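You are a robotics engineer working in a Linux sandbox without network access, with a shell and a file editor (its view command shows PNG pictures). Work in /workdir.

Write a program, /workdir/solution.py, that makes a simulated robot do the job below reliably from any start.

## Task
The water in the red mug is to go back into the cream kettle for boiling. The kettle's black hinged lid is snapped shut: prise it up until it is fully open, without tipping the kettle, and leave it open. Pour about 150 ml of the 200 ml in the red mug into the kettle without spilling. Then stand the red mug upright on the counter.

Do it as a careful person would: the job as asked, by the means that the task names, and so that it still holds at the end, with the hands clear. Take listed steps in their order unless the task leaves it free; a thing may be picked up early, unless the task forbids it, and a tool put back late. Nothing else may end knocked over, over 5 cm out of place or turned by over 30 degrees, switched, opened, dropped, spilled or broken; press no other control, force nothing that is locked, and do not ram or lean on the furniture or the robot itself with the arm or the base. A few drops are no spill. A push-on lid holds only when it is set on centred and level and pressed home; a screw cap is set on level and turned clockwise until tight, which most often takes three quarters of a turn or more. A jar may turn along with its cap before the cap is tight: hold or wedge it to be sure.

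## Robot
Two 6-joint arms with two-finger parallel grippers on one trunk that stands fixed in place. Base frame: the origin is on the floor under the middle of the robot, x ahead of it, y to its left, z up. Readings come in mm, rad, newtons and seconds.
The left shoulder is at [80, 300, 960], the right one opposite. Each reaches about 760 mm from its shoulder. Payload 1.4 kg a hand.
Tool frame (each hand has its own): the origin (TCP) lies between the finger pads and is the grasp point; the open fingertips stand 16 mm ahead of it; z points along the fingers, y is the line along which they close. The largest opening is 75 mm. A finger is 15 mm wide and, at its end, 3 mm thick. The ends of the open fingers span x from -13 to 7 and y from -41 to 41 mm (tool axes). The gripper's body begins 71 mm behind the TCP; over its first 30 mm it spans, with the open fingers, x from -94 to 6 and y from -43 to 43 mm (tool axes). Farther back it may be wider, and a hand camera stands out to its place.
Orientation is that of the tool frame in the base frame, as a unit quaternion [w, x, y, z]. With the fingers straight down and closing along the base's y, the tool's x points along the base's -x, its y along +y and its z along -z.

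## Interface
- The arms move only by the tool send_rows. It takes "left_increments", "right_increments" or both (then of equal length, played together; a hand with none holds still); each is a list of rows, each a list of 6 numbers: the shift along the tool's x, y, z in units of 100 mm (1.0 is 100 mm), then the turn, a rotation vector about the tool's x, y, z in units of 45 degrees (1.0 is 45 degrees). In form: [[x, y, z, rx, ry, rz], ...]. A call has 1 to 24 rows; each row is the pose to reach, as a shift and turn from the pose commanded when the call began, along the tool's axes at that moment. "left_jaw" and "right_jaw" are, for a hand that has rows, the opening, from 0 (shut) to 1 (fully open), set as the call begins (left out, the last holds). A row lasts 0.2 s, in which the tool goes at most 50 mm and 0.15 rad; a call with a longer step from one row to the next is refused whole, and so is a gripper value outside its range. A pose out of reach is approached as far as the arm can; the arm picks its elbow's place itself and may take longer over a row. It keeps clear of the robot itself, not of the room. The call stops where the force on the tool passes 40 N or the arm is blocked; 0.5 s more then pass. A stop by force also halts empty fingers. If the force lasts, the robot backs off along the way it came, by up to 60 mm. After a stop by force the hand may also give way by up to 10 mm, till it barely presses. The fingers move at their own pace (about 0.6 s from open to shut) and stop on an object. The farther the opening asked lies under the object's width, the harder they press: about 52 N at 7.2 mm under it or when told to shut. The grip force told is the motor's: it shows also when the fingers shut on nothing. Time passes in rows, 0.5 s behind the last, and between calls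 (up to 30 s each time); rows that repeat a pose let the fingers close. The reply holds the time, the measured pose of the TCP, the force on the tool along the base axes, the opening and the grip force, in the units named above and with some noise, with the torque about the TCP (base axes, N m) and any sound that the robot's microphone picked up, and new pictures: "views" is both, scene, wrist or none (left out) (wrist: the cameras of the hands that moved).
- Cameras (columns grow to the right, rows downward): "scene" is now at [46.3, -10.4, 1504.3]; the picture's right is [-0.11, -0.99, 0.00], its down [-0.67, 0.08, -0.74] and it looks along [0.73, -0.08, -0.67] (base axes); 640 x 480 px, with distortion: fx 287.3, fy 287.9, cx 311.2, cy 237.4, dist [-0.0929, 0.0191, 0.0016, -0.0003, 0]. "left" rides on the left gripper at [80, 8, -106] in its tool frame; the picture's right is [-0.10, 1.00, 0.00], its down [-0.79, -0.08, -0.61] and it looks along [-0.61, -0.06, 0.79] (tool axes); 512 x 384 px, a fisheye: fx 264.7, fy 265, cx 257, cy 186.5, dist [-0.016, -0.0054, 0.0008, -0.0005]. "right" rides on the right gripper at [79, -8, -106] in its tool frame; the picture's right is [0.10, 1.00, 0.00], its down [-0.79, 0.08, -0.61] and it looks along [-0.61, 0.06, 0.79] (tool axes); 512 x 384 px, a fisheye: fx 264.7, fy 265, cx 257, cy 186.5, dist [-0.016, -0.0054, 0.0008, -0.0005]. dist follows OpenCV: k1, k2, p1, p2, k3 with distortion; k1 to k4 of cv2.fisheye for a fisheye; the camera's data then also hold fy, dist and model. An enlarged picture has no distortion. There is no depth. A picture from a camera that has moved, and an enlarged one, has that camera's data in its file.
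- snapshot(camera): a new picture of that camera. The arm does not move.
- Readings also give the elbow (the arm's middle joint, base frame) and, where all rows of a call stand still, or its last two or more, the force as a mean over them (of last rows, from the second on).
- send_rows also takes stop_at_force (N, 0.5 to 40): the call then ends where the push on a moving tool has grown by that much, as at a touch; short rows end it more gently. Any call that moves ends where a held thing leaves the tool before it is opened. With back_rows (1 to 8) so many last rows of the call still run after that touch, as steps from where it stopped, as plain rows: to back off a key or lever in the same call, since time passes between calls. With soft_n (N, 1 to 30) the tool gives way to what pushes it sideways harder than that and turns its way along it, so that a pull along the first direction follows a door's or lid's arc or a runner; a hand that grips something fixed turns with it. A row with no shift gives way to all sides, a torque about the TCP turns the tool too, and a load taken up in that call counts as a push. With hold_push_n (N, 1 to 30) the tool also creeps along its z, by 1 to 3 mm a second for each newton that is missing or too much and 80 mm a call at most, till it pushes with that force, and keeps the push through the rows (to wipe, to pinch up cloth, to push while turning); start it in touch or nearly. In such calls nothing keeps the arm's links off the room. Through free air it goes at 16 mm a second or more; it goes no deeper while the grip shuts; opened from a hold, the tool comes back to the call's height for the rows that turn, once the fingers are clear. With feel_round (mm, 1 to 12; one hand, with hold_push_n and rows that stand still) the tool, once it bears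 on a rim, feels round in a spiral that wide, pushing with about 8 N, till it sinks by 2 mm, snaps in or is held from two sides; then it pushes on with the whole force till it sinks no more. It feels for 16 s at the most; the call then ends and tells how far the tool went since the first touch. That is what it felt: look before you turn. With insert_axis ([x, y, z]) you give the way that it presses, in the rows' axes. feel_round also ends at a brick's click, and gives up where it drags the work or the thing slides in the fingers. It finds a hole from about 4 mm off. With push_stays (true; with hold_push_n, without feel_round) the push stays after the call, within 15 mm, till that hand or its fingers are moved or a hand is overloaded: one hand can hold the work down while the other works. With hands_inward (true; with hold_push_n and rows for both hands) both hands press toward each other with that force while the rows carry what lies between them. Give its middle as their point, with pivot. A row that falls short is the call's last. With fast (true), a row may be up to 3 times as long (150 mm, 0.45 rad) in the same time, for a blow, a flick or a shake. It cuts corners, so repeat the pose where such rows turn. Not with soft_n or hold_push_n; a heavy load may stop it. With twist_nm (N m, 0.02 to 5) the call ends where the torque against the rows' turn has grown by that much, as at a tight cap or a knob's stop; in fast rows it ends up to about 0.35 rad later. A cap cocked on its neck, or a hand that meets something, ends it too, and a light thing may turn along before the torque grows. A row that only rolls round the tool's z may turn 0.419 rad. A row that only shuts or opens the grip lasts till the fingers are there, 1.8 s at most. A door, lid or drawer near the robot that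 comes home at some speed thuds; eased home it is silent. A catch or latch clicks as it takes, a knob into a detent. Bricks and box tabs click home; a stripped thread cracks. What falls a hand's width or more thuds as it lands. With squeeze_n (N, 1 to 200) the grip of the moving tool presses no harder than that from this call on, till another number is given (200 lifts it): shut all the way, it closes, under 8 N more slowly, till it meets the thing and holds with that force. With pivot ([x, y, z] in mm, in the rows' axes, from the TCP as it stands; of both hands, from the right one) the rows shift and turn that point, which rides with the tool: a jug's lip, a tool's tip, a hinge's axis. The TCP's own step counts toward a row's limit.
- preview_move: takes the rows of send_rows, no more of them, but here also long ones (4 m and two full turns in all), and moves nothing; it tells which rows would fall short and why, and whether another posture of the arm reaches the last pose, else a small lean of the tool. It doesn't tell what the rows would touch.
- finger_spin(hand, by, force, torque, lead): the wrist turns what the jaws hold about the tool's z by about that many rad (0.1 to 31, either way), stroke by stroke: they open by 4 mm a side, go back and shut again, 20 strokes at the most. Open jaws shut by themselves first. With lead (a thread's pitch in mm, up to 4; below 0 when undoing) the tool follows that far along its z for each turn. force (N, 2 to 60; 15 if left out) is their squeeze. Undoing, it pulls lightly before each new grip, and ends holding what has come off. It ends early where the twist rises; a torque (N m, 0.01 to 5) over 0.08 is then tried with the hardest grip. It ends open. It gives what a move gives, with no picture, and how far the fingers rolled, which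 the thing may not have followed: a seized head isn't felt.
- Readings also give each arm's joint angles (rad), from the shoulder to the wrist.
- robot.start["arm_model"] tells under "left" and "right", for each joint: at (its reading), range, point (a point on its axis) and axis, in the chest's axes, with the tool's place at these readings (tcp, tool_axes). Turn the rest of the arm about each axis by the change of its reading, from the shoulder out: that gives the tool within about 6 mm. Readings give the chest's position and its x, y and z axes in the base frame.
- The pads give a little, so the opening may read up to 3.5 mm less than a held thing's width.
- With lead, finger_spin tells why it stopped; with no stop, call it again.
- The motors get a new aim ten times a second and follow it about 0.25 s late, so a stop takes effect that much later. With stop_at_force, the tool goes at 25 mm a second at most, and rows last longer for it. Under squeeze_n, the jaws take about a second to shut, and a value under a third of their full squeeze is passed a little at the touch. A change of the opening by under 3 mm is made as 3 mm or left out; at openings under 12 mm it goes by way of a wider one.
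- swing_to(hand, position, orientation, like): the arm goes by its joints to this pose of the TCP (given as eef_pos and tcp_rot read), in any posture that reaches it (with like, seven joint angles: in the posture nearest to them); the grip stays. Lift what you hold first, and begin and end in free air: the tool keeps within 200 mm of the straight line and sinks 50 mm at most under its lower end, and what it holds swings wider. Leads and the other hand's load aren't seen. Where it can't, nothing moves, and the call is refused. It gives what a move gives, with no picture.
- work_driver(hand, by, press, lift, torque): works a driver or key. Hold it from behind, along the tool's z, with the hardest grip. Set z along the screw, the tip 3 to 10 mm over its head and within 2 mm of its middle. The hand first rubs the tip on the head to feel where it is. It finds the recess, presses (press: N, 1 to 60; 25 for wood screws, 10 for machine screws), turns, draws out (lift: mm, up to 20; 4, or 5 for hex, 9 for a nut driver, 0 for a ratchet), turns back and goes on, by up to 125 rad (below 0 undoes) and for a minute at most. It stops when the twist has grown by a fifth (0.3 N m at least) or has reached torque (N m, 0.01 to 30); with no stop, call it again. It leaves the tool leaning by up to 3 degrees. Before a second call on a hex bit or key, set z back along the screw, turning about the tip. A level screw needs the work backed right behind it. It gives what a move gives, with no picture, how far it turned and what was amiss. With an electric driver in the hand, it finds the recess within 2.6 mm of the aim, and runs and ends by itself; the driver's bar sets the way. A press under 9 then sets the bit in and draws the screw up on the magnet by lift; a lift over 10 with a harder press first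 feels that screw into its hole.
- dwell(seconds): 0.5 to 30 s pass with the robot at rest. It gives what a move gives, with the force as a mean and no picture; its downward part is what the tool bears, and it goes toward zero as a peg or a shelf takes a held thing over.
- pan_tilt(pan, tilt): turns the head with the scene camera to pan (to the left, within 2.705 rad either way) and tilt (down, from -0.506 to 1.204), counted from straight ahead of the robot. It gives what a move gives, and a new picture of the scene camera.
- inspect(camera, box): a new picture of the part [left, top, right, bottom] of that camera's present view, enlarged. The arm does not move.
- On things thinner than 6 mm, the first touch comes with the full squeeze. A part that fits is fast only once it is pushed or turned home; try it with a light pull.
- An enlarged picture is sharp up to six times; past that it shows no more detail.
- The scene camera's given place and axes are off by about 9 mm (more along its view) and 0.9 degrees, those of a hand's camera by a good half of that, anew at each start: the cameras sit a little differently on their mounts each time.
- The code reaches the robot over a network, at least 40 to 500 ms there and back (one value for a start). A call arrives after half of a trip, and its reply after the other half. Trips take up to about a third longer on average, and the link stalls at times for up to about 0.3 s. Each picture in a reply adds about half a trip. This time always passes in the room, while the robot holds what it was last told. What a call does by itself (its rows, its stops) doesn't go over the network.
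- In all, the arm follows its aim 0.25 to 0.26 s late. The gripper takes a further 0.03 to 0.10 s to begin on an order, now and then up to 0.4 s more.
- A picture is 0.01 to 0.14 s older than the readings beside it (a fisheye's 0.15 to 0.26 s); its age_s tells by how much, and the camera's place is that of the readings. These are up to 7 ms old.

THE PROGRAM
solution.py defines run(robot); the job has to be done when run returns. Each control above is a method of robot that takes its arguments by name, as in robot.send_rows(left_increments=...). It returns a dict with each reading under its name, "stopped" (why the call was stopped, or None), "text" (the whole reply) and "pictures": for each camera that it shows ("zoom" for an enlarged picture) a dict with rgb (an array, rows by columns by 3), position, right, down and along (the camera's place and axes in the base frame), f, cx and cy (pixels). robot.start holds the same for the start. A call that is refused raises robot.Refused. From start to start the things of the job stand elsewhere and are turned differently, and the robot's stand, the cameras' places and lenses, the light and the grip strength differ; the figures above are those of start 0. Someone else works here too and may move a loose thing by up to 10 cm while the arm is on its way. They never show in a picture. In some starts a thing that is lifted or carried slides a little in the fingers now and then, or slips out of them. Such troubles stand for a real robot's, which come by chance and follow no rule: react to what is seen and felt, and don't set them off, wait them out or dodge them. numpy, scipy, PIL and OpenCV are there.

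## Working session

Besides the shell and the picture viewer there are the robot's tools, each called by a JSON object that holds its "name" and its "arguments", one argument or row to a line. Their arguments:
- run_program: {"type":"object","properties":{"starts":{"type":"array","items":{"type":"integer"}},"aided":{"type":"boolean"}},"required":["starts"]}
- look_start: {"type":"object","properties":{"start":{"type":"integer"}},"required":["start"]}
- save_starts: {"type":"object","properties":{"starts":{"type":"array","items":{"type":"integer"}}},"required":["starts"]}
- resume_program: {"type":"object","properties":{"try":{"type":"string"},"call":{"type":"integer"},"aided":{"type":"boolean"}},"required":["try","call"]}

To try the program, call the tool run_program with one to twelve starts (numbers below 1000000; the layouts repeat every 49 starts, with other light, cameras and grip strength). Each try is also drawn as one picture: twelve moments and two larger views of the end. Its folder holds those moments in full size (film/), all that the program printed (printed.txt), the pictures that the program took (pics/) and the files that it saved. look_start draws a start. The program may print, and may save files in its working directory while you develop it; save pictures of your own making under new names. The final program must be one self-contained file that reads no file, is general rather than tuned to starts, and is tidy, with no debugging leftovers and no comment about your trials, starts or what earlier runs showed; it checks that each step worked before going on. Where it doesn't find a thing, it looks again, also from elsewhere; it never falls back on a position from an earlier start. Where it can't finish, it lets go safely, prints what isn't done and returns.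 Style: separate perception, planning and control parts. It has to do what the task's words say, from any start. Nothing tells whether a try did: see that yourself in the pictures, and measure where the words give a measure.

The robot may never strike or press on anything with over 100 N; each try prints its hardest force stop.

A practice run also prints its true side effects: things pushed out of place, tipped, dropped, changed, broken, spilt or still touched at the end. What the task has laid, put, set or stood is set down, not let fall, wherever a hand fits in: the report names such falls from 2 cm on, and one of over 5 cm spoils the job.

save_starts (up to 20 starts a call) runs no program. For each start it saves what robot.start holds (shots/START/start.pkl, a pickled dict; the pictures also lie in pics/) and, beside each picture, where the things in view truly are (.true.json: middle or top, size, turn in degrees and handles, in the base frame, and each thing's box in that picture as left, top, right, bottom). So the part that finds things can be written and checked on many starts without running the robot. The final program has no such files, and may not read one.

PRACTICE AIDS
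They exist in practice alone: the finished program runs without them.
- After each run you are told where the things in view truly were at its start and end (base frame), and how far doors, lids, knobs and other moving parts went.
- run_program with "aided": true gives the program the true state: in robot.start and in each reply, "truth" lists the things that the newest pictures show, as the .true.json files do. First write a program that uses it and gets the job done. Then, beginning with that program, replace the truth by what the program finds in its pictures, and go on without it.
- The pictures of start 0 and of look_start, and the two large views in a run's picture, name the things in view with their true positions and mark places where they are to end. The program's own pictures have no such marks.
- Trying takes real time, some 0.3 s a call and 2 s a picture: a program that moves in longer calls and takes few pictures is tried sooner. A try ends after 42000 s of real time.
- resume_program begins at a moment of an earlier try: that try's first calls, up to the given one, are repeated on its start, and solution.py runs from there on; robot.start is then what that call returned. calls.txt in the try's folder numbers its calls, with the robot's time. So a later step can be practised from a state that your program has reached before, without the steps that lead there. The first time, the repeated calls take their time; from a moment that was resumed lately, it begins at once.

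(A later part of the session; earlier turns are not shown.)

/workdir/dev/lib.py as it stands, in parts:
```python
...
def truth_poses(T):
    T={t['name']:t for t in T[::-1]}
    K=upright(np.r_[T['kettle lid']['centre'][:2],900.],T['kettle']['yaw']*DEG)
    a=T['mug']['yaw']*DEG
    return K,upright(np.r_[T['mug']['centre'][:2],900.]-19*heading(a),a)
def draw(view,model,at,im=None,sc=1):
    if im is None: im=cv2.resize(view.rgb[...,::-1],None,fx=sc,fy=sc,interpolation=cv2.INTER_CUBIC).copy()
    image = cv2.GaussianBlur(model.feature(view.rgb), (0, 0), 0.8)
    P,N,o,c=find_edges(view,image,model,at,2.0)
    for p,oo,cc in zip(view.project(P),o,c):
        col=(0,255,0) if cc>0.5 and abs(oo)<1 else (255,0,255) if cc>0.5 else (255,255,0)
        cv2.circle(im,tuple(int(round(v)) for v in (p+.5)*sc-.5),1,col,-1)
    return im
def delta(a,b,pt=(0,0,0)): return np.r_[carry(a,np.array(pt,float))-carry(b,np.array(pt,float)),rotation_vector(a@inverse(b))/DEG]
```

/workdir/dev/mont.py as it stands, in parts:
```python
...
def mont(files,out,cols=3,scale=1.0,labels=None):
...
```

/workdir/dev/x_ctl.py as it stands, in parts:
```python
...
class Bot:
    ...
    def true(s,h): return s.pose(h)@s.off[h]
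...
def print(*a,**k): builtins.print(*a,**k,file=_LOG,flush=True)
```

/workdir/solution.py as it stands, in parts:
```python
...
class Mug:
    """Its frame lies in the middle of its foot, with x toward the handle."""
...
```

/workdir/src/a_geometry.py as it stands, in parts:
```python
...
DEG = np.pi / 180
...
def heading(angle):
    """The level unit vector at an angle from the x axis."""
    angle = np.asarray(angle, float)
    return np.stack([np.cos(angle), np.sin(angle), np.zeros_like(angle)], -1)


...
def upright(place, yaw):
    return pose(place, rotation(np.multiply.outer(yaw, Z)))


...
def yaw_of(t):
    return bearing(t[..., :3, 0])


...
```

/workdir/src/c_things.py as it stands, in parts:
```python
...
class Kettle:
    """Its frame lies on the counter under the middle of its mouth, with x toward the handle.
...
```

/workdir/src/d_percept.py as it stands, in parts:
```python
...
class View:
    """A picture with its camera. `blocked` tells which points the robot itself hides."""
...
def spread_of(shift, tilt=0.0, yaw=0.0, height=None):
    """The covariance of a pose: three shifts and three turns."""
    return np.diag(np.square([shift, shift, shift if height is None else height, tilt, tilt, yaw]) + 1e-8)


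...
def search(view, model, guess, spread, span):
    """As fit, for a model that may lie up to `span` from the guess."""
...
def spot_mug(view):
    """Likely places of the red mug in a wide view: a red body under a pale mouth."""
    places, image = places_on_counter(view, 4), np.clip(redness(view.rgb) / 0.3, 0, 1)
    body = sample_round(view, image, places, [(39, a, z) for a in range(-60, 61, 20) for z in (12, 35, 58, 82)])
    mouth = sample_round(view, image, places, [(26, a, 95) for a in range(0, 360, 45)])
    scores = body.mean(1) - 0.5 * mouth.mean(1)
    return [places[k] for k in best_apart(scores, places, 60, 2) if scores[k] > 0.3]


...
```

```bash
cd /workdir; cat src/e_plan.py src/g_control.py; cat dev/x_dbg.py; cat dev/e7.py
```

```text
# ======================================================================================
# Planning
# ======================================================================================

def finger_balls(opening):
    """Balls (x, y, z, radius) that fill the fingers, in the tool frame."""
    one = np.array([(3, 2, 13, 3), (-5, 2, 13, 3), (3, 2.5, 2, 3), (-14, 2.5, 4, 3), (2, 4, -10, 4), (-25, 4, -8, 4),
                    (-12, 4, -9, 4), (0, 7, -25, 7), (-38, 7, -24, 7), (-19, 7, -25, 7),
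                    (-4, 12, -45, 12), (-30, 12, -45, 12), (-56, 12, -46, 12)], float) + (0, opening / 2, 0, 0)
    return np.r_[one, one * (1, -1, 1, 1)]


def body_balls(opening):
    """Balls that fill the gripper's body, its motor and its camera."""
    reach = max(45.0, opening / 2 + 31) - 15
    plate = [(x, y, -78, 19) for x in (-10, -44, -79) for y in (-reach, 0, reach)]
    rest = [(-44, 0, -115, 32), (-44, 0, -145, 32), (-80, 0, -108, 17),
            (5, 0, -122, 13), (30, 0, -121, 14), (55, 0, -120, 16), (88, 0, -118, 27)]
    return np.array(plate + rest, float)


def arm_balls(side, q):
    """Middles and radii of balls that fill the arm's links."""
    tool, joints = forward(side, q)
    shoulder, elbow, knuckle, wrist = np.moveaxis(joints, -2, 0)
    back = unit(np.cross(wrist - knuckle, heading(q[..., 0] + np.pi / 2)))
    middles = [wrist, wrist + 55 * back, knuckle, knuckle + 45 * back]
    middles += [elbow + share * (knuckle - elbow) for share in (0, 0.2, 0.4, 0.6, 0.8)]
    middles += [shoulder + share * (elbow - shoulder) for share in (0.2, 0.45, 0.7)]
    return np.stack(middles, -2), np.array([38, 44, 44, 38, 58, 52, 45, 42, 42, 48, 48, 50], float)


def joint_margin(side, tool):
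    """The joint angles for tool poses, and how far they stay from any limit (degrees; reach in 2 mm)."""
    q, spare = solve_joints(side, tool)
    return q, np.minimum(np.minimum(q - JOINT_LOW, JOINT_HIGH - q).min(-1) / DEG, spare / 2)


# ======================================================================================
# Control
# ======================================================================================

class Trouble(Exception):
    """A step did not work."""


class Arm:
    """One arm with its gripper and camera. Its poses are true ones, as far as they are known."""
    STIFFNESS = np.array([80.0, 80.0, 80.0, 10.0, 10.0, 10.0]) * 1000  # N mm / rad

    def __init__(self, robot, side):
        self.robot, self.side, self.posture = robot, side, Posture(side)
        self.mount = None
        self.load = (0.0, np.zeros(3))  # weight, and its middle in the tool frame
        self.trim = np.zeros(6)
        self.take_readings(robot.start)
        self.command = self.aim = self.q

    def take_readings(self, reply):
        w, x, y, z = reply[self.side + "_tcp_rot"]
        self.read = pose(reply[self.side + "_eef_pos"], Rotation.from_quat([x, y, z, w]).as_matrix())
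        self.q = solve_joints(self.side, self.read)[0]
        self.width = reply[self.side + "_width"]

    @property
    def tool(self):
        return self.posture.tool(self.q)

    @property
    def target(self):
        return self.posture.tool(self.aim)

    def lead(self, q):
        """How far the soft joints have to be commanded beyond the angles that they are to take."""
        weight, middle = self.load
        nudged = forward(self.side, q[:, None] + 1e-4 * np.r_[np.zeros((1, 6)), np.eye(6)])[0]
        heights = carry(nudged, middle)[..., 2]
        return self.trim + weight * (heights[:, 1:] - heights[:, :1]) / 1e-4 / self.STIFFNESS

    def send(self, aims, opening=None, **options):
        """Plays joint angles, one set a row."""
        aims = np.atleast_2d(aims)
        commands = np.clip(aims + self.lead(aims), COMMAND_LOW, COMMAND_HIGH)
        if opening is not None:
            options[self.side + "_jaw"] = opening / FULL_OPENING
        before = self.tool
        while True:
            tools = forward(self.side, np.r_[[self.command], commands])[0]
            shifts, turns = gap(tools[:-1], tools[1:])
            long = np.flatnonzero((shifts > 48) | (turns > 0.145))
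            if not len(long):
                break
            commands = np.insert(commands, long, (np.r_[[self.command], commands][long] + commands[long]) / 2, axis=0)
        for part in np.array_split(commands, (len(commands) + 23) // 24):
            steps = inverse(forward(self.side, self.command)[0]) @ forward(self.side, part)[0]
            rows = np.c_[place_of(steps) / 100, rotation_vector(steps) / (45 * DEG)]
            reply = self.robot.send_rows(**{self.side + "_increments": rows.tolist()}, **options)
            self.take_readings(reply)
            self.command = part[-1]
            if reply["stopped"]:
                self.command = self.aim = self.q
                self.trim = np.zeros(6)
                raise Trouble(f"the {self.side} arm was stopped: {reply['stopped']}")
        self.aim = aims[-1]
        way = sum(part / length for part, length in zip(gap(before, self.tool), (100, 0.5)))
        self.posture.loosen(3 * np.sqrt(way), 0.5 * DEG * np.sqrt(way))
        return reply

    def play(self, path, pace, **options):
        """Goes along a dense path of joint angles at `pace` mm a row, starting and ending softly."""
        path = np.r_[[self.aim], path]
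        tools = forward(self.side, path)[0]
        shifts, turns = gap(tools[:-1], tools[1:])
        run = np.r_[0, np.cumsum(np.maximum(shifts, 320 * turns) + 1e-6)]
        count = int(run[-1] / pace) + 2
        speeds = np.minimum(np.minimum(np.arange(count) + 1, count - np.arange(count)), 2)
        at = np.cumsum(speeds) / speeds.sum() * run[-1]
        return self.send(np.stack([np.interp(at, run, column) for column in path.T], -1), **options)

    def follow(self, tools, pace=20, **options):
        """Goes straight from pose to pose."""
        return self.play(self.posture.joints(straight_path(np.r_[[self.target], tools]))[0], pace, **options)

    def move(self, tool, pace=20, **options):
        return self.follow([tool], pace, **options)

    def settle(self, tool, within=1.5, tries=4):
        """Goes to a pose close by, and makes up for what the joints stay behind."""
        self.move(tool, 10)
        for _ in range(tries):
            shift, turn = gap(self.tool, tool)
            if shift < within and turn < within * 0.5 * DEG:
                break
            self.trim = np.clip(self.trim + 0.8 * (self.aim - self.q), -TRIM_LIMIT, TRIM_LIMIT)
            self.send(self.aim)

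    def set_jaws(self, opening, **options):
        self.send([self.aim] * 5, opening, **options)

    def view(self):
        """A picture of the hand's camera, whose place on the hand is checked against the fingers in it."""
        picture = self.send([self.aim] * 2, views="wrist")["pictures"][self.side]
        if self.mount is None or (self.mount.score < 0.9 and self.width > 40):
            mount = fit(View(picture, inverse(self.read)), Fingers(self.width), np.eye(4), spread_of(5, 0.01, 0.01),
                        (10, 6, 4, 2.5, 1.5, 1))
            if self.mount is None or mount.score > self.mount.score:
                self.mount = mount
        tool, width = self.tool, self.width

        def blocked(eye, points):
            return hidden(carry(inverse(tool), eye), carry(inverse(tool), points), lambda p: gripper_distance(p, width), 400, 3)

        return View(picture, tool @ inverse(self.mount.pose) @ inverse(self.read), blocked)

    def sight(self, view, model, expected, spread, least=0.45):
        """Finds a standing thing in the hand's view, and learns from it where the hand truly is.

        Gives the thing's pose, or None if it is not seen near the expected one.
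        """
        middle = carry(expected, model.MIDDLE)
        spread = spread + self.posture.spread_at(self.q, middle)
        sighting = search(view, model, expected, spread, np.clip(3 * np.sqrt(np.diag(spread)[:3].max()), 12, 60))
        if sighting.score < least:
            return None
        relative = inverse(self.tool) @ sighting.pose
        self.posture.learn(self.q, model, expected, spread, sighting)
        found = self.tool @ relative
        return upright(carry(found, model.MIDDLE) - model.MIDDLE, yaw_of(found))


import pickle,builtins
np.set_printoptions(precision=1,suppress=True,linewidth=220)
_LOG=open('trace.txt','w'); LOG=[]; TRUTH={}; LAST={}
def trace(*a): builtins.print(*a,file=_LOG,flush=True)
def delta(a,b,pt=(0,0,0)): return np.r_[carry(a,np.array(pt,float))-carry(b,np.array(pt,float)),rotation_vector(a@inverse(b))/DEG]
def _take(rep):
    if 'clock' in rep and 'left_width' in rep: LAST.update(rep)
    for t in rep.get('truth',[])[::-1]:
        if t['name']=='mug' and t['centre'][0]>600 and t['yaw'] in (38,136) and t['tilt']==0 and t['centre'][0]%5==0: continue
        TRUTH[t['name']]=t
    extra=[l for l in rep.get('text','').split('\n') if not l.startswith(('left_','right_','clock','chest','head','left joints','right joints')) and 'picture' not in l]
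    if extra and 'left_width' in rep: trace('   TEXT',rep.get('clock'),[e[:220] for e in extra])
    return rep
class Spy:
    def __init__(s,r): s._r=r; s.start=_take(r.start); s.Refused=r.Refused
    def __getattr__(s,n):
        f=getattr(s._r,n); return lambda **k:_take(f(**k))
def trueK(): t=TRUTH['kettle']; return upright(np.r_[t['centre'][:2],900.]-28.5*heading(t['yaw']*DEG),t['yaw']*DEG)
def trueM(): a=TRUTH['mug']['yaw']*DEG; return upright(np.r_[TRUTH['mug']['centre'][:2],900.]-19*heading(a),a)
_search=search
def search(view,model,guess,spread,span):
    r=_search(view,model,guess,spread,span)
    trace('   look',type(model).__name__,round(r.score,2),'span',round(span),'off',delta(r.pose,guess,model.MIDDLE))
    LOG.append(dict(rgb=view.rgb,view={k:v for k,v in view.__dict__.items() if k not in('rgb','blocked')},model=type(model).__name__,lid=getattr(model,'lid',0),guess=guess,found=r.pose,score=r.score,truth=dict(TRUTH),clock=LAST.get('clock')))
    return r
_send=Arm.send; SENT=[]
def send(s,*a,**k):
    r=_send(s,*a,**k); SENT.append(dict(side=s.side,q=s.q,cmd=s.command,aim=s.aim,F=r[s.side+'_force'],M=r[s.side+'_moment'],load=s.load,raw=r[s.side+'_joint angles'],state=s.posture.state)); return r
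Arm.send=send
def save(): pickle.dump(dict(looks=LOG,sent=SENT),open('log.pkl','wb'))
def jmove(a,T,**k): a.play(np.linspace(a.aim,a.posture.joints(T)[0] if T.ndim==2 else T,30)[1:],42,**k)
def parkq(h): return np.array([SIDE[h]*0.9,-0.1,1.75,1.3,0,0])
def park(a):
    p=place_of(a.tool)
    if p[2]<950: a.move(pose([min(p[0]-30,300),p[1],p[2]+20],a.tool[:3,:3]),40)
    jmove(a,parkq(a.side))
def grid(*a): return [x.ravel() for x in np.meshgrid(*a,indexing='ij')]
def blade(pivot,slope,length,skew,sg):
    skew,sg=np.asarray(skew)[...,None],np.asarray(sg)[...,None]
    u=np.sin(slope)*X+np.cos(slope)*Z; v=np.cos(slope)*X-np.sin(slope)*Z
    way=skew+20*DEG*sg
    tip=np.array([pivot[0],0,pivot[1]])+length*v+(length-14)*np.tan(way*0.8)*Y
    return tool_pose(tip,np.cos(skew)*v+np.sin(skew)*Y,sg*u)@pose((1,0,-18))
def clear_kettle(K,lid,T,q,side,opening):
    k=Kettle(lid); Ki=inverse(K)
    B=body_balls(opening); A,ra=arm_balls(side,q)
    P=carry(Ki,np.concatenate([carry(T,B[:,:3]),A],-2)); r=np.r_[B[:,3],ra]
    return (np.minimum.reduce([k.body_distance(P),k.handle_distance(P),k.lid_distance(P),segment_distance(P,[-50,0,180],[-68,0,184])-13,P[...,2]])-r).min(-1)
def run(robot):
    robot=Spy(robot); A={h:Arm(robot,h) for h in SIDE}
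    for a in A.values(): park(a)
    robot.pan_tilt(pan=0.0,tilt=0.85); K=K0=trueK()
    skew,sg=grid(np.arange(-70,71,5)*DEG,(1,-1)); best=None
    for h,a in A.items():
        sc=np.full(len(sg),99.)
        for (p,sl,L),lid in zip((((-55.5,196),50,-15),((-55.5,196),50,25),((-55,200),12,25),((-25,255),10,25),((15,275),10,25)),(0,0,5,50,82)):
            T=K@blade(p,sl*DEG,L,skew,sg); q,m=a.posture.joints(T); sc=np.minimum.reduce([sc,m,clear_kettle(K,lid*DEG,T,q,h,0)])
        val=np.minimum(sc,10)*5-np.abs(skew/DEG+20*sg); i=np.argmax(val)
        if best is None or val[i]>best[0]: best=val[i],a,skew[i],sg[i],sc[i]
    _,a,skew,sg,sc=best; trace('plan',a.side,skew/DEG,sg,sc)
    B=lambda p,sl,L: K@blade(p,sl*DEG,L,skew,sg)
    def st(t=''):
        k=TRUTH['kettle']; trace(t,'lid',TRUTH['kettle lid']['now'],'tilt',k['tilt'],'slid',delta(inverse(K0)@trueK(),np.eye(4))[[0,1,5]],'F',np.array(LAST[a.side+'_force'])@K[:3,:3],'M',round(np.array(LAST[a.side+'_moment'])@K[:3,1],2),'tip',carry(inverse(K)@a.tool,np.array([-1,0,18.])),'lag',rotation_vector(a.tool@inverse(a.target))@K[:3,:3]/DEG)
    def look(sp=2):
        nonlocal K
        r=a.sight(a.view(),Kettle(),K,spread_of(sp,0,0.03,0))
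        if r is not None: K=r
    P=B((-55.5,196),50,-15)
    jmove(a,np.array([SIDE[a.side]*0.4,-0.5,1.7,0.7,0,0]))
    jmove(a,pose((0,0,40))@P@pose((0,0,-70))); look(4); a.set_jaws(0)
    a.move(B((-55.5,196),50,-40)); look()
    a.settle(B((-55.5,196),50,-12)); look(); a.settle(B((-55.5,196),50,-12)); st('ready')
    for L in (5,15,25): a.move(B((-55.5,196),50,L),5); st(L)
    look(); st('in'); 
    pic=robot.inspect(camera='scene',box=View(robot.snapshot(camera='scene')['pictures']['scene']).box_round(carry(K,np.array([-30,0,200.])),70)); LOG.append(dict(rgb=pic['pictures']['zoom']['rgb']))
    for sl in (44,38,32,26,20,14,8): a.move(B((-55.5,196+(50-sl)/10),sl,26),8); st(('slope',sl))
    if TRUTH['kettle lid']['now']>3:
        a.move(B((-48,202),8,26),5); st('deeper')
        for al in (15,30,45,60,70,78,82,86):
            tip=carry(Kettle.lid_pose(al*DEG),np.array([-22,0,187.])); a.move(B((tip[0]-25,tip[2]+3),8,26),10); st(('arc',al))
            if TRUTH['kettle lid']['now']>81.5: break
        a.move(pose(-40*K[:3,0])@a.target); st('off')
    save()
```

```bash
cd /workdir; cat dev/p1.py dev/lib.py dev/layouts.py; cat dev/s6.py dev/s7.py dev/s8.py; cat dev/e6.py; cat dev/x_ctl.py
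```

```text
from layouts import *
ek=[];em=[]
for s,(K,M) in enumerate(LAY):
    st=pickle.load(open(f'shots/{s}/start.pkl','rb')); v=View(st['pictures']['scene']); t=time.time()
    k=spot_kettle(v); m=spot_mug(v)
    dk=[int(norm(p-place_of(K))) for p in k]; dm=[int(norm(p-place_of(M))) for p in m]
    if not dk or not dm or dk[0]>35 or dm[0]>35: print(s,dk,dm)
print('t',time.time()-t)
ims=[]
for f in sorted(glob.glob('runs/008_*/log.pkl')):
    L=pickle.load(open(f,'rb')); K,M=truth_poses(L['truth']); v=View(L['scene']); t=time.time()
    vk=View(L['kettle']); a=find_standing(vk,Kettle(0.),spot_kettle(v)[0]); b=find_standing(vk,Kettle(Lid.FULLY_OPEN),spot_kettle(v)[0]); c=find_standing(vk,Kettle(),spot_kettle(v)[0]); vm=View(L['mug']); m=find_standing(vm,Mug(),spot_mug(v)[0])
    print(f[5:16],np.round([a.score,b.score,c.score],2),delta(a.pose,K)[[0,1,2,5]],round(delta(c.pose,K)[5]),lid_angle(vk,c.pose)/DEG,round(m.score,2),delta(m.pose,M)[[0,1,2,5]],water_volume(vm,m.pose),round(time.time()-t,1))
    ims.append(draw(vm,Mug(),m.pose))
for f in sorted(glob.glob('runs/018_*/log.pkl')):
    for e in pickle.load(open(f,'rb')):
        if 'zoom' in e:
            a=e['T']['mug']['yaw']*DEG; M=upright(np.r_[e['T']['mug']['centre'][:2],900.]-19*heading(a),a); vm=View(e['zoom']); m=search(vm,Mug(),M,spread_of(20,.02,.1),30); m=find_standing(vm,Mug(),place_of(m.pose)); print(f[5:16],round(m.score,2),delta(m.pose,M)[[0,1,2,5]],water_volume(vm,m.pose))
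for s in (17,12):
    for e in pickle.load(open(f'runs/014_start{s}/log.pkl','rb')):
        if 'open' in e:
            t=e['T']['kettle']; K=upright(np.r_[t['centre'][:2],900.]-28.5*heading(t['yaw']*DEG),t['yaw']*DEG); v=View(e['open']); r=search(v,Kettle(Lid.FULLY_OPEN),K,spread_of(20,.02,.1),30); print(r.score,lid_angle(v,r.pose)/DEG,delta(r.pose,K)); ims.insert(0,draw(v,Kettle(Lid.FULLY_OPEN),r.pose))
mont(ims[:2],'out/v1.png',2,1.1)
import glob,pickle,time,json,sys,os
for _f in sorted(glob.glob('/workdir/src/[a-z]_*.py')): exec(compile(open(_f).read(),_f,'exec'))
from mont import mont
np.set_printoptions(precision=2,suppress=True,linewidth=200)
def truth_poses(T):
    T={t['name']:t for t in T[::-1]}
    K=upright(np.r_[T['kettle lid']['centre'][:2],900.],T['kettle']['yaw']*DEG)
    a=T['mug']['yaw']*DEG
    return K,upright(np.r_[T['mug']['centre'][:2],900.]-19*heading(a),a)
def draw(view,model,at,im=None,sc=1):
    if im is None: im=cv2.resize(view.rgb[...,::-1],None,fx=sc,fy=sc,interpolation=cv2.INTER_CUBIC).copy()
    image = cv2.GaussianBlur(model.feature(view.rgb), (0, 0), 0.8)
    P,N,o,c=find_edges(view,image,model,at,2.0)
    for p,oo,cc in zip(view.project(P),o,c):
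        col=(0,255,0) if cc>0.5 and abs(oo)<1 else (255,0,255) if cc>0.5 else (255,255,0)
        cv2.circle(im,tuple(int(round(v)) for v in (p+.5)*sc-.5),1,col,-1)
    return im
def delta(a,b,pt=(0,0,0)): return np.r_[carry(a,np.array(pt,float))-carry(b,np.array(pt,float)),rotation_vector(a@inverse(b))/DEG]
from lib import *
LAY=[truth_poses(json.load(open(f'/workdir/shots/{s}/pics/000_scene.true.json'))['things']) for s in range(49)]
def clear_kettle(K,lid,T,q,side,opening,fingers=True,knob=False):
    k=Kettle(lid); Ki=inverse(K)
    B=body_balls(opening); A,ra=arm_balls(side,q)
    P=carry(Ki,np.concatenate([carry(T,B[:,:3]),A],-2)); r=np.r_[B[:,3],ra]
    f=lambda P,kn: np.minimum.reduce([k.body_distance(P),k.handle_distance(P),k.lid_distance(P,kn),segment_distance(P,[-50,0,180],[-68,0,184])-13,P[...,2]])
    c=(f(P,True)-r).min(-1)
    F=finger_balls(opening); cf=(f(carry(Ki,carry(T,F[:,:3])),knob)-F[:,3]).min(-1)
    return c,cf
from layouts import *
def grid(*a): return [x.ravel() for x in np.meshgrid(*a,indexing='ij')]
def side_pose(place,az,pit): return tool_pose(place,heading(az)*np.cos(pit)[:,None]-np.sin(pit)[:,None]*Z,heading(az+np.pi/2))
def mug_at(tilt,head,aim,lift):
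    h=np.interp(tilt,[0,30*DEG,46*DEG,75*DEG],[115,75,52,28])+lift
    lip=np.stack([aim+0*h,0*h,196+h],-1)-np.interp(tilt,[0,46*DEG,75*DEG],[30,18,12])*heading(head)
    return upright(lip,head)@pose((0,0,0),rotation(tilt*Y))@pose((-38,0,-95))
ring=np.concatenate([np.c_[heading(np.arange(12)*30*DEG)[:,:2]*37,np.full(12,z)] for z in (3,33,63,92)])
head,aim,lift,dl,pit=grid(np.arange(0,360,10)*DEG,(-12.,),(0.,20),np.arange(60,301,10)*DEG,np.array([25,35,45,60])*DEG)
G=side_pose(62*heading(dl)+62*Z,dl+np.pi,pit)
k=Kettle(82*DEG); cl=np.full(len(head),99.); TT=[]
for t in np.array([38,58,78])*DEG:
    Mp=mug_at(t,head,aim,lift); T=Mp@G; TT.append(T)
    B=np.r_[body_balls(14),finger_balls(14)]; P=np.concatenate([carry(T,B[:,:3]),carry(Mp,ring)],-2); r=np.r_[B[:,3],np.full(48,3)]
    d=np.minimum.reduce([k.body_distance(P),k.handle_distance(P),k.lid_distance(P),segment_distance(P,[-50,0,180],[-68,0,184])-13])
    cl=np.minimum(cl,(d-r).min(-1))
print((cl>12).sum(),len(cl))
ppit=np.array([25,35,45,60])*DEG
for s,(K,M) in enumerate(LAY):
    out=[]
    for side in SIDE:
        m=np.min([joint_margin(side,K@T)[1] for T in TT],0); sc=np.minimum(m,cl-6)
        T=M@side_pose(62*X+62*Z,np.full(4,np.pi),ppit); mm=np.minimum(joint_margin(side,T)[1],joint_margin(side,pose((0,0,60))@T)[1])
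        pick=mm[np.searchsorted(ppit,pit-1e-6)]
        both=np.minimum(sc,pick); i=np.argmax(np.minimum(sc,10)-lift/10-np.abs(np.abs(dl-np.pi)-np.pi/2))
        out.append(f'{side[0]} '+' '.join(f'{sc[pit==p].max():3.0f}' for p in ppit)+f' both {both.max():3.0f} | l{lift[i]:2.0f} d{dl[i]/DEG%360:3.0f} p{pit[i]/DEG:2.0f} h{wrap(head[i]+yaw_of(K))/DEG:4.0f}')
    print(s,place_of(K)[:2].astype(int),round(yaw_of(K)/DEG),*out,sep='\t')
from layouts import *
def grid(*a): return [x.ravel() for x in np.meshgrid(*a,indexing='ij')]
def side_pose(place,az,pit): return tool_pose(place,heading(az)*np.cos(pit)[:,None]-np.sin(pit)[:,None]*Z,heading(az+np.pi/2))
def mug_at(tilt,head,ax,ay,lift):
    h=np.interp(tilt,[0,30*DEG,46*DEG,75*DEG],[115,75,52,28])+lift
    lip=np.stack([ax,ay,196+h],-1)-np.interp(tilt,[0,46*DEG,75*DEG],[30,18,12])*heading(head)
    return upright(lip,head)@pose((0,0,0),rotation(tilt*Y))@pose((-38,0,-95))
ring=np.concatenate([np.c_[heading(np.arange(12)*30*DEG)[:,:2]*37,np.full(12,z)] for z in (3,33,63,92)])
head,ax,ay,lift,dl,pit=grid(np.arange(0,360,10)*DEG,(-12.,0,-22),(0.,),(0.,20,40),np.arange(50,311,10)*DEG,np.array([10,15,20,25,30])*DEG)
G=side_pose(61*heading(dl)+60*Z,dl+np.pi,pit)
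k=Kettle(82*DEG); cl=np.full(len(head),99.); TT=[]
for t in np.array([38,56,75])*DEG:
    Mp=mug_at(t,head,ax,ay,lift); T=Mp@G; TT.append(T)
    B=np.r_[body_balls(14),finger_balls(14)]; P=np.concatenate([carry(T,B[:,:3]),carry(Mp,ring)],-2); r=np.r_[B[:,3],np.full(48,3)]
    d=np.minimum.reduce([k.body_distance(P),k.handle_distance(P),k.lid_distance(P),segment_distance(P,[-50,0,180],[-68,0,184])-13])
    cl=np.minimum(cl,(d-r).min(-1))
ok=cl>18; print(ok.sum(),len(cl)); TT=[T[ok] for T in TT]; head,ax,lift,dl,pit,cl=[a[ok] for a in (head,ax,lift,dl,pit,cl)]
for s,(K,M) in enumerate(LAY):
    out=[]; worst=-99
    for side in SIDE:
        m=np.min([joint_margin(side,K@T)[1] for T in TT],0); sc=m
        i=np.argmax(np.where(np.abs(pit-25*DEG)<.01,sc,-99)); worst=max(worst,sc[i]); Q=np.array([solve_joints(side,K@T[i])[0] for T in TT])/DEG
        out.append(f'{side[0]} '+' '.join(f'{sc[pit==p].max():3.0f}' for p in np.unique(pit))+f' | l{lift[i]:2.0f} a{ax[i]:3.0f} d{dl[i]/DEG%360:3.0f} h{wrap(head[i])/DEG:4.0f} {Q[0].round().astype(int)[2:]} {Q[2].round().astype(int)[2:]}')
    if worst<22: print(s,place_of(K)[:2].astype(int),round(yaw_of(K)/DEG),*out,sep='\t')
from layouts import *
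def grid(*a): return [x.ravel() for x in np.meshgrid(*a,indexing='ij')]
def blade(tip,slope,skew,sg):
    u=np.sin(slope)[:,None]*X+np.cos(slope)[:,None]*Z; v=np.cos(slope)[:,None]*X-np.sin(slope)[:,None]*Z
    return tool_pose(tip,np.cos(skew)[:,None]*v+np.sin(skew)[:,None]*Y,sg[:,None]*u)@pose((1,0,-18))
skew,sg=grid(np.arange(-70,71,10)*DEG,(1,-1))
TT=[blade(tip,np.full(len(sg),sl*DEG),skew,sg) for tip,sl in (((-55,0,212),50),((-33,0,182),50),((-26,0,202),15),((0,0,255),10),((40,0,275),10))]
for s,(K,M) in enumerate(LAY):
    out=[]
    for side in SIDE:
        sc=np.full(len(sg),99.)
        for T,lid in zip(TT,(0,0,5,50,82)):
            q,m=joint_margin(side,K@T); c,cf=clear_kettle(K,lid*DEG,K@T,q,side,0); sc=np.minimum.reduce([sc,m,c])
        eff=np.abs(skew+20*DEG*sg)
        ok=sc>6; i=np.argmin(np.where(ok,eff,9))
        out.append(f'{side[0]} skew {skew[i]/DEG:4.0f} sg {sg[i]:2d} eff {eff[i]/DEG:3.0f} m {sc[i]:3.0f}' if ok.any() else f'{side[0]} none {sc.max():4.0f}'.ljust(32))
    print(s,place_of(K)[:2].astype(int),round(yaw_of(K)/DEG),*out,sep='\t')
print(TT[1][[14,15]][:,:3,0])
def side_pose(place,az,pit): return tool_pose(place,heading(az)*np.cos(pit)-np.sin(pit)*Z,heading(az+np.pi/2))
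def run(robot):
    b=Bot(robot); b.park()
    b.scn=b.take(robot.pan_tilt(pan=0.0,tilt=0.85))['pictures']['scene']
    h='right'; M=b.M()
    zoom=lambda tag: b.log.append(dict(tag=tag,zoom=b.scene(b.T['mug']['centre'],80),T=dict(b.T),read=b.pose(h)))
    zoom('first')
    G=M@side_pose((61,0,58),np.pi,27*DEG)
    def st(t=''): print(t,'mug',[v for k,v in b.T['mug'].items() if k in ('centre','yaw','tilt','foot_top_z')],'F',b.rep[h+'_force'],'M',b.rep[h+'_moment'],'w',b.rep[h+'_width'],b.rep[h+'_grasp_force'])
    b.joints(h,pose((0,0,25))@G@pose((0,0,-90)),jaw=0.6); b.look(h,Mug(),M,slack=(20,20,20,.05,.05,.05))
    P=G@pose((0,0,-45)); b.line(h,P); b.settle(h,P); b.look(h,Mug(),M,span=20,slack=(8,8,8,.03,.03,.03)); b.settle(h,P)
    P=G@pose((0,0,-8)); b.line(h,P,step=10); b.settle(h,P); b.look(h,Mug(),M,span=12,slack=(8,8,8,.03,.03,.03)); b.line(h,G,step=5); b.settle(h,G)
    st('before'); b.jaw(h,0,n=5); st('shut'); b.look(h,Mug(),M,span=12)
    hold=inverse(M)@b.true(h)
    def held(t):
        st(t); off=b.off[h].copy(); W=b.true(h)@inverse(hold); b.look(h,Mug(),W,span=12,apply=False,slack=(8,8,8,.1,.1,.1)); print('      slid',delta(inverse(off)@b.log[-1]['off'],np.eye(4)))
    U=pose((0,0,90))@M
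    b.line(h,U@hold,step=15); held('lifted'); b.take(robot.dwell(seconds=10)); held('dwell')
    at=lambda t: U@turn_about((0,0,60),t*DEG*X)@hold
    for t in (30,50,60,70,TOP):
        b.line(h,at(t),step=8,turn=.04); b.take(robot.dwell(seconds=3)); held(t)
    b.line(h,at(0),turn=.08); held('back')
    b.line(h,pose((0,0,20))@M@hold,step=15); st('near'); b.line(h,pose((0,0,-15))@M@hold,step=3,stop_at_force=6); st('down'); b.jaw(h,.6); st('open'); b.line(h,b.true(h)@pose((0,0,-60))); st('end')
    b.joints(h,forward(h,[-0.9,-0.1,1.75,1.3,0,0])[0]); zoom('last')
    b.save()
TOP=100

import pickle
np.set_printoptions(precision=1,suppress=True,linewidth=200)
def reading_pose(rep,side):
    w,x,y,z=rep[side+'_tcp_rot']; return pose(rep[side+'_eef_pos'],Rotation.from_quat([x,y,z,w]).as_matrix())
def delta(a,b,pt=(0,0,0)): return np.r_[carry(a,np.array(pt,float))-carry(b,np.array(pt,float)),rotation_vector(a@inverse(b))/DEG]
class Bot:
    def __init__(s,robot):
        s.r=robot; s.rep=robot.start; s.log=[]; s.mount={}; s.T={}
        s.cmd={h:s.pose(h) for h in SIDE}; s.off={h:np.eye(4) for h in SIDE}; s.take(robot.start)
    def take(s,rep):
        if 'left_eef_pos' in rep: s.rep=rep
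        for t in rep.get('truth',[])[::-1]:
            if t['name']=='mug' and 'mug' in s.T and t['centre'][0]>600 and t['yaw'] in (38,136) and t['tilt']==0: continue
            s.T[t['name']]=t
        return rep
    def pose(s,h): return reading_pose(s.rep,h)
    def true(s,h): return s.pose(h)@s.off[h]
    def K(s): return upright(np.r_[s.T['kettle']['centre'][:2],900.]-28.5*heading(s.T['kettle']['yaw']*DEG),s.T['kettle']['yaw']*DEG)
    def M(s):
        a=s.T['mug']['yaw']*DEG; return upright(np.r_[s.T['mug']['centre'][:2],900.]-19*heading(a),a)
    def follow(s,h,poses,jaw=None,**kw):
        for i in range(0,len(poses),24):
            part=np.array(poses[i:i+24]); rel=inverse(s.cmd[h])@part
            a={h+'_increments':np.c_[place_of(rel)/100,rotation_vector(rel)/(np.pi/4)].tolist()}
            if jaw is not None: a[h+'_jaw']=jaw
            s.take(s.r.send_rows(**a,**kw)); s.cmd[h]=part[-1]
            extra=[l for l in s.rep['text'].split('\n') if not l.startswith(('left_','right_','clock','chest','head','left joints','right joints'))]
            if extra: print('   TEXT',extra)
            if s.rep['stopped']:
                print('STOPPED',s.rep['stopped']); s.cmd[h]=s.pose(h); return False
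        return True
    def line(s,h,T,step=40,turn=0.13,**kw):
        T=T@inverse(s.off[h]); d,a=gap(s.cmd[h],T); n=int(max(d/step,a/turn))+1
        return s.follow(h,blend(s.cmd[h],T,np.arange(1,n+1)/n),**kw)
    def settle(s,h,T,n=3):
        T=T@inverse(s.off[h])
        for _ in range(n):
            d,a=gap(T,s.pose(h))
            if d<1.5: break
            if d>25 or a>0.12: print('FAR',d,a); break
            s.follow(h,[T@inverse(s.pose(h))@s.cmd[h]])
    def jaw(s,h,v,n=4,**kw): return s.follow(h,[s.cmd[h]]*n,jaw=v,**kw)
    def joints(s,h,T,**kw):
        T=T@inverse(s.off[h]); q0=solve_joints(h,s.cmd[h])[0]; q1,m=solve_joints(h,T)
        print('q',q1/DEG,m)
        n=2
        while True:
            P=forward(h,q0+(q1-q0)*np.linspace(0,1,n+1)[:,None])[0]; d,a=gap(P[:-1],P[1:])
            if d.max()<45 and a.max()<0.14: break
            n+=1
        return s.follow(h,P[1:],**kw)
    def park(s):
        for h in SIDE:
            p=place_of(s.cmd[h])
            if p[2]<950: s.line(h,pose([min(p[0]-30,300),p[1],p[2]+20],s.cmd[h][:3,:3]))
            s.joints(h,forward(h,[SIDE[h]*0.9,-0.1,1.75,1.3,0,0])[0])
    def look(s,h,model,W,slack=(25,25,25,.06,.06,.06),span=56,apply=True):
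        s.follow(h,[s.cmd[h]],views='wrist'); pic=s.rep['pictures'][h]; T=s.true(h); w=s.rep[h+'_width']; R=s.pose(h)
        if h not in s.mount or s.mount[h][1]<0.9:
            s.mount[h]=fit(View(pic,inverse(R)),Fingers(w),np.eye(4),(5,5,5,.01,.01,.01),(10,6,4,2.5,1.5,1))
        v=View(pic,T@inverse(s.mount[h][0])@inverse(R),lambda eye,P: hidden(carry(inverse(T),eye),carry(inverse(T),P),lambda p:gripper_distance(p,w),400,3))
        F,sc=search(v,model,W,slack,span)
        off=inverse(R)@W@inverse(F)@T
        if apply and sc>0.4: s.off[h]=off
        s.log.append(dict(pic=pic,read=R,W=W,off=off,width=w,side=h,model=type(model).__name__,mount=s.mount[h][0],sc=sc,q=joints_from_reading(h,s.rep[h+'_joint angles'])))
        print('look',h,round(sc,2),'off(tool)',delta(off,np.eye(4)),'base',delta(R@off,R))
    def say(s,h,tag=''):
        print(tag,h,'t',s.rep['clock'],'p-cmd',delta(s.pose(h),s.cmd[h]),'F',s.rep[h+'_force'],'M',s.rep[h+'_moment'],'w',s.rep[h+'_width'],s.rep[h+'_grasp_force'])
    def scene(s,P,half):
        v=View(s.scn); return s.take(s.r.inspect(camera='scene',box=v.box_round(np.array(P,float),half)))['pictures']['zoom']
    def save(s): pickle.dump(s.log,open('log.pkl','wb'))
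def clear_kettle(K,lid,T,q,side,opening,fingers=True,knob=False):
    k=Kettle(lid); Ki=inverse(K)
    B=body_balls(opening); A,ra=arm_balls(side,q)
    P=carry(Ki,np.concatenate([carry(T,B[:,:3]),A],-2)); r=np.r_[B[:,3],ra]
    f=lambda P,kn: np.minimum.reduce([k.body_distance(P),k.handle_distance(P),k.lid_distance(P,kn),segment_distance(P,[-50,0,180],[-68,0,184])-13,P[...,2]])
    c=(f(P,True)-r).min(-1)
    F=finger_balls(opening); cf=(f(carry(Ki,carry(T,F[:,:3])),knob)-F[:,3]).min(-1)
    return c,cf
def knob_grasp(K,side,angles=(0,10,20,30,45,60,70,82)):
    az,pit=[a.ravel() for a in np.meshgrid(np.arange(0,360,10)*DEG,np.arange(20,75,5)*DEG,indexing='ij')]
    along=heading(az)*np.cos(pit)[:,None]-np.sin(pit)[:,None]*Z
    G=tool_pose(Kettle.KNOB,along,heading(az+np.pi/2))@pose((0,0,0))
    q,sc=joint_margin(side,K@G@pose((0,0,-70))); sc=sc+3
    for a in angles:
        T=K@Kettle.lid_pose(a*DEG)@G; q,m=joint_margin(side,T); c,cf=clear_kettle(K,a*DEG,T,q,side,25)
        sc=np.minimum.reduce([sc,m,c,cf*10+5])
    i=np.argmax(sc); print('grasp',az[i]/DEG,pit[i]/DEG,sc[i]); return G[i]
import builtins
_LOG=open('trace.txt','w') if __name__!='lib' else None
def print(*a,**k): builtins.print(*a,**k,file=_LOG,flush=True)
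```

View /workdir/start0/pics/000_scene.png

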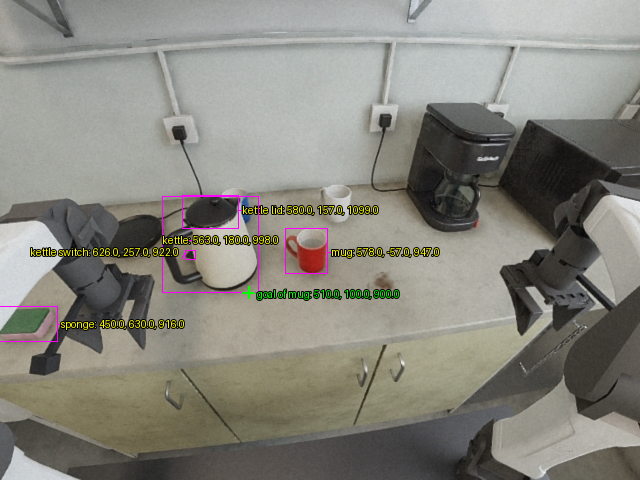

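```bash
cd /workdir; sed -i 's/places, image = places_on_counter(view, 4), np.clip/places, image = places_on_counter(view, 6), np.clip/' src/d_percept.py; time dev/r p1; python3 -c "
import json
d=json.load(open('shots/0/pics/000_scene.true.json'))
for k,v in d.items():
    if k=='things':
        for t in v: print(t)
    else: print(k,v)
"
```

```text
10 [605, 17] [10, 61]
23 [656, 654] [13, 66]
31 [665, 765] [3]
33 [642, 658] [19]
39 [37, 635] [53, 104]
41 [612, 13] [10, 71]
45 [664, 12] [20, 81]
t 0.24370718002319336
008_start0/ [0.84 0.67 0.93] [10.9   1.1  17.88  0.59] 1 0.0 0.9 [15.41  3.43 14.43  1.1 ] 203.96790303431732 2.9
008_start1/ [0.74 0.61 0.95] [  8.02  -9.67   5.51 -98.58] 1 0.0 0.94 [ 7.26 -8.26  1.75  0.2 ] 201.0815647838317 2.8
008_start12 [0.71 0.6  0.76] [  3.55   2.15   7.24 -15.55] -35 0.0 0.9 [12.98  2.88  5.44  1.26] 202.0436775339936 2.8
008_start13 [0.79 0.6  0.91] [13.69  0.8  -5.61  0.52] 2 0.0 0.88 [15.37  2.84 -6.56  0.63] 201.0815647838317 2.9
008_start18 [0.82 0.59 0.83] [16.18  2.18 -0.48 -0.06] 0 0.0 0.93 [15.21  0.79  0.74  0.73] 203.96790303431732 2.9
008_start29 [0.81 0.55 0.79] [ 3.44  1.65  8.85 -0.55] -1 0.0 0.88 [-2.18 -0.04  6.04 -0.88] 200.11945203366983 2.7
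008_start3/ [0.88 0.62 0.86] [ 7.7   4.71 16.33  0.38] 0 0.0 0.91 [10.03  7.12 10.14 -0.21] 203.00579028415544 2.9
008_start4/ [0.81 0.62 0.92] [ 0.69 -4.23 -5.01 -0.27] -1 14.0 0.89 [ 3.43 -6.29 -3.18  0.26] 200.11945203366983 3.0
008_start5/ [0.86 0.6  0.91] [-13.96  -5.2    0.73  -0.42] -1 0.0 0.81 [-14.93  -8.99  -1.81  -0.1 ] 199.15733928350795 3.0
008_start6/ [0.84 0.65 0.93] [-12.7   12.84   0.12   1.48] 1 0.0 0.92 [-3.2   8.2  -4.62  1.77] 200.11945203366983 2.9
008_start7/ [0.8  0.53 0.81] [-13.77 -12.28  -4.55  15.97] 16 0.0 0.89 [ -3.5  -12.23  -1.65   0.73] 203.00579028415544 2.9
008_start9/ [0.87 0.62 0.87] [ -1.17 -10.98   0.83  -0.65] -1 0.0 0.88 [-2.02 -8.35 -0.88  0.01] 200.11945203366983 3.0
018_start17 0.82 [-10.99  24.27 -11.26   0.42] 198.19522653334607
018_start17 0.83 [-11.29  24.48 -10.7    0.42] None
018_start21 0.9 [ 7.   -5.94  5.16  0.34] 202.0436775339936
018_start21 0.91 [ 6.79 -5.71  5.51 -0.43] None
018_start22 0.88 [   3.29   -2.76   15.54 -178.15] 202.0436775339936
018_start22 0.91 [  2.94  -2.53  15.75 162.81] None
018_start47 0.79 [-5.31 -1.08 -5.06  0.04] 200.11945203366983
018_start47 0.81 [-5.73 -0.78 -4.67 -0.77] None
0.7307697216001879 84.0 [-10.74  22.16  -6.12   1.05   0.26   0.35]
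0.6549498845303476 84.0 [ 5.83  1.59  5.99 -0.84 -1.75  0.83]
time_s 0.0
{'name': 'kettle lid', 'centre': [580.0, 157.0, 1099.0], 'handles': [[590.0, 145.0, 1122.0]], 'moves': 'turns', 'axis': [-0.8, -0.6, 0.0], 'pivot': [545.0, 204.0, 1099.0], 'now': -0.0, 'shut_open': [0.0, 82.0], 'box': [182, 195, 238, 228]}
{'name': 'mug', 'centre': [578.0, -57.0, 947.0], 'size': [116.0, 78.0, 95.0], 'yaw': 64.0, 'tilt': 0, 'foot_top_z': [900.0, 995.0], 'handles': [[601.0, -9.0, 955.0]], 'box': [285, 228, 327, 273]}
{'name': 'kettle', 'centre': [563.0, 180.0, 998.0], 'size': [219.0, 156.0, 196.0], 'yaw': 127.0, 'tilt': 0, 'foot_top_z': [900.0, 1096.0], 'handles': [[507.0, 255.0, 1013.0]], 'box': [162, 196, 258, 292]}
{'name': 'tea counter', 'top': [510.0, 100.0, 900.0], 'size': [1200.0, 300.0], 'yaw': -90.0}
{'name': 'kettle switch', 'centre': [626.0, 257.0, 922.0], 'handles': [[628.0, 262.0, 926.0]], 'moves': 'turns', 'axis': [-0.92, 0.4, 0.0], 'pivot': [611.0, 221.0, 922.0], 'now': -0.0, 'shut_open': [0.0, 14.0], 'box': [185, 250, 195, 259]}
{'name': 'sponge', 'centre': [450.0, 630.0, 916.0], 'corners': [[417.0, 587.0, 929.0], [477.0, 583.0, 903.0], [483.0, 673.0, 903.0], [423.0, 677.0, 903.0]], 'top_z': 932.0, 'box': [-2, 306, 57, 341]}
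{'name': 'coffee machine switch', 'centre': [645.0, -608.0, 923.0], 'handles': [[642.0, -609.0, 915.0]], 'moves': 'turns', 'axis': [0.55, -0.83, 0.0], 'pivot': [646.0, -607.0, 923.0], 'now': -7.0, 'shut_open': [-7.0, 7.0]}
real	0m51.981s
user	0m47.137s
sys	0m3.599s
```

```bash
cd /workdir; cat > dev/p2.py <<'E'
from layouts import *
ims=[]
for s in (1,12,7,22):
    if s==22:
        e=[e for e in pickle.load(open('runs/018_start22/log.pkl','rb')) if 'zoom' in e][0]
        a=e['T']['mug']['yaw']*DEG; M=upright(np.r_[e['T']['mug']['centre'][:2],900.]-19*heading(a),a); vm=View(e['zoom']); m=search(vm,Mug(),M,spread_of(20,.02,.1),30); print(m.score,a/DEG); ims.append(draw(vm,Mug(),m.pose)); continue
    L=pickle.load(open(f'runs/008_start{s}/log.pkl','rb')); K,M=truth_poses(L['truth']); vk=View(L['kettle'])
    r=search(vk,Kettle(0.),K,spread_of(20,.02,.03),30); print(s,r.score,yaw_of(K)/DEG,delta(r.pose,K)); ims.append(draw(vk,Kettle(0.),r.pose))
mont(ims,'out/v1.png',2,1.0)
ims=[pickle.load(open(f'shots/{s}/start.pkl','rb'))['pictures']['scene']['rgb'][...,::-1] for s in (23,31,33,39)]
mont(ims,'out/v2.png',2,0.8)
E
dev/r p2
```

```text
1 0.8860860200419378 115.0 [ 8.23 -9.73  4.84  0.07 -0.74  0.56]
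12 0.7819622031948685 55.0 [ 3.52  2.13  7.17 -0.14 -0.87  0.99]
7 0.8109015263962613 -2.0 [-13.77 -12.3   -4.54  -0.79  -0.38   0.9 ]
0.8441866739907798 180.0
```

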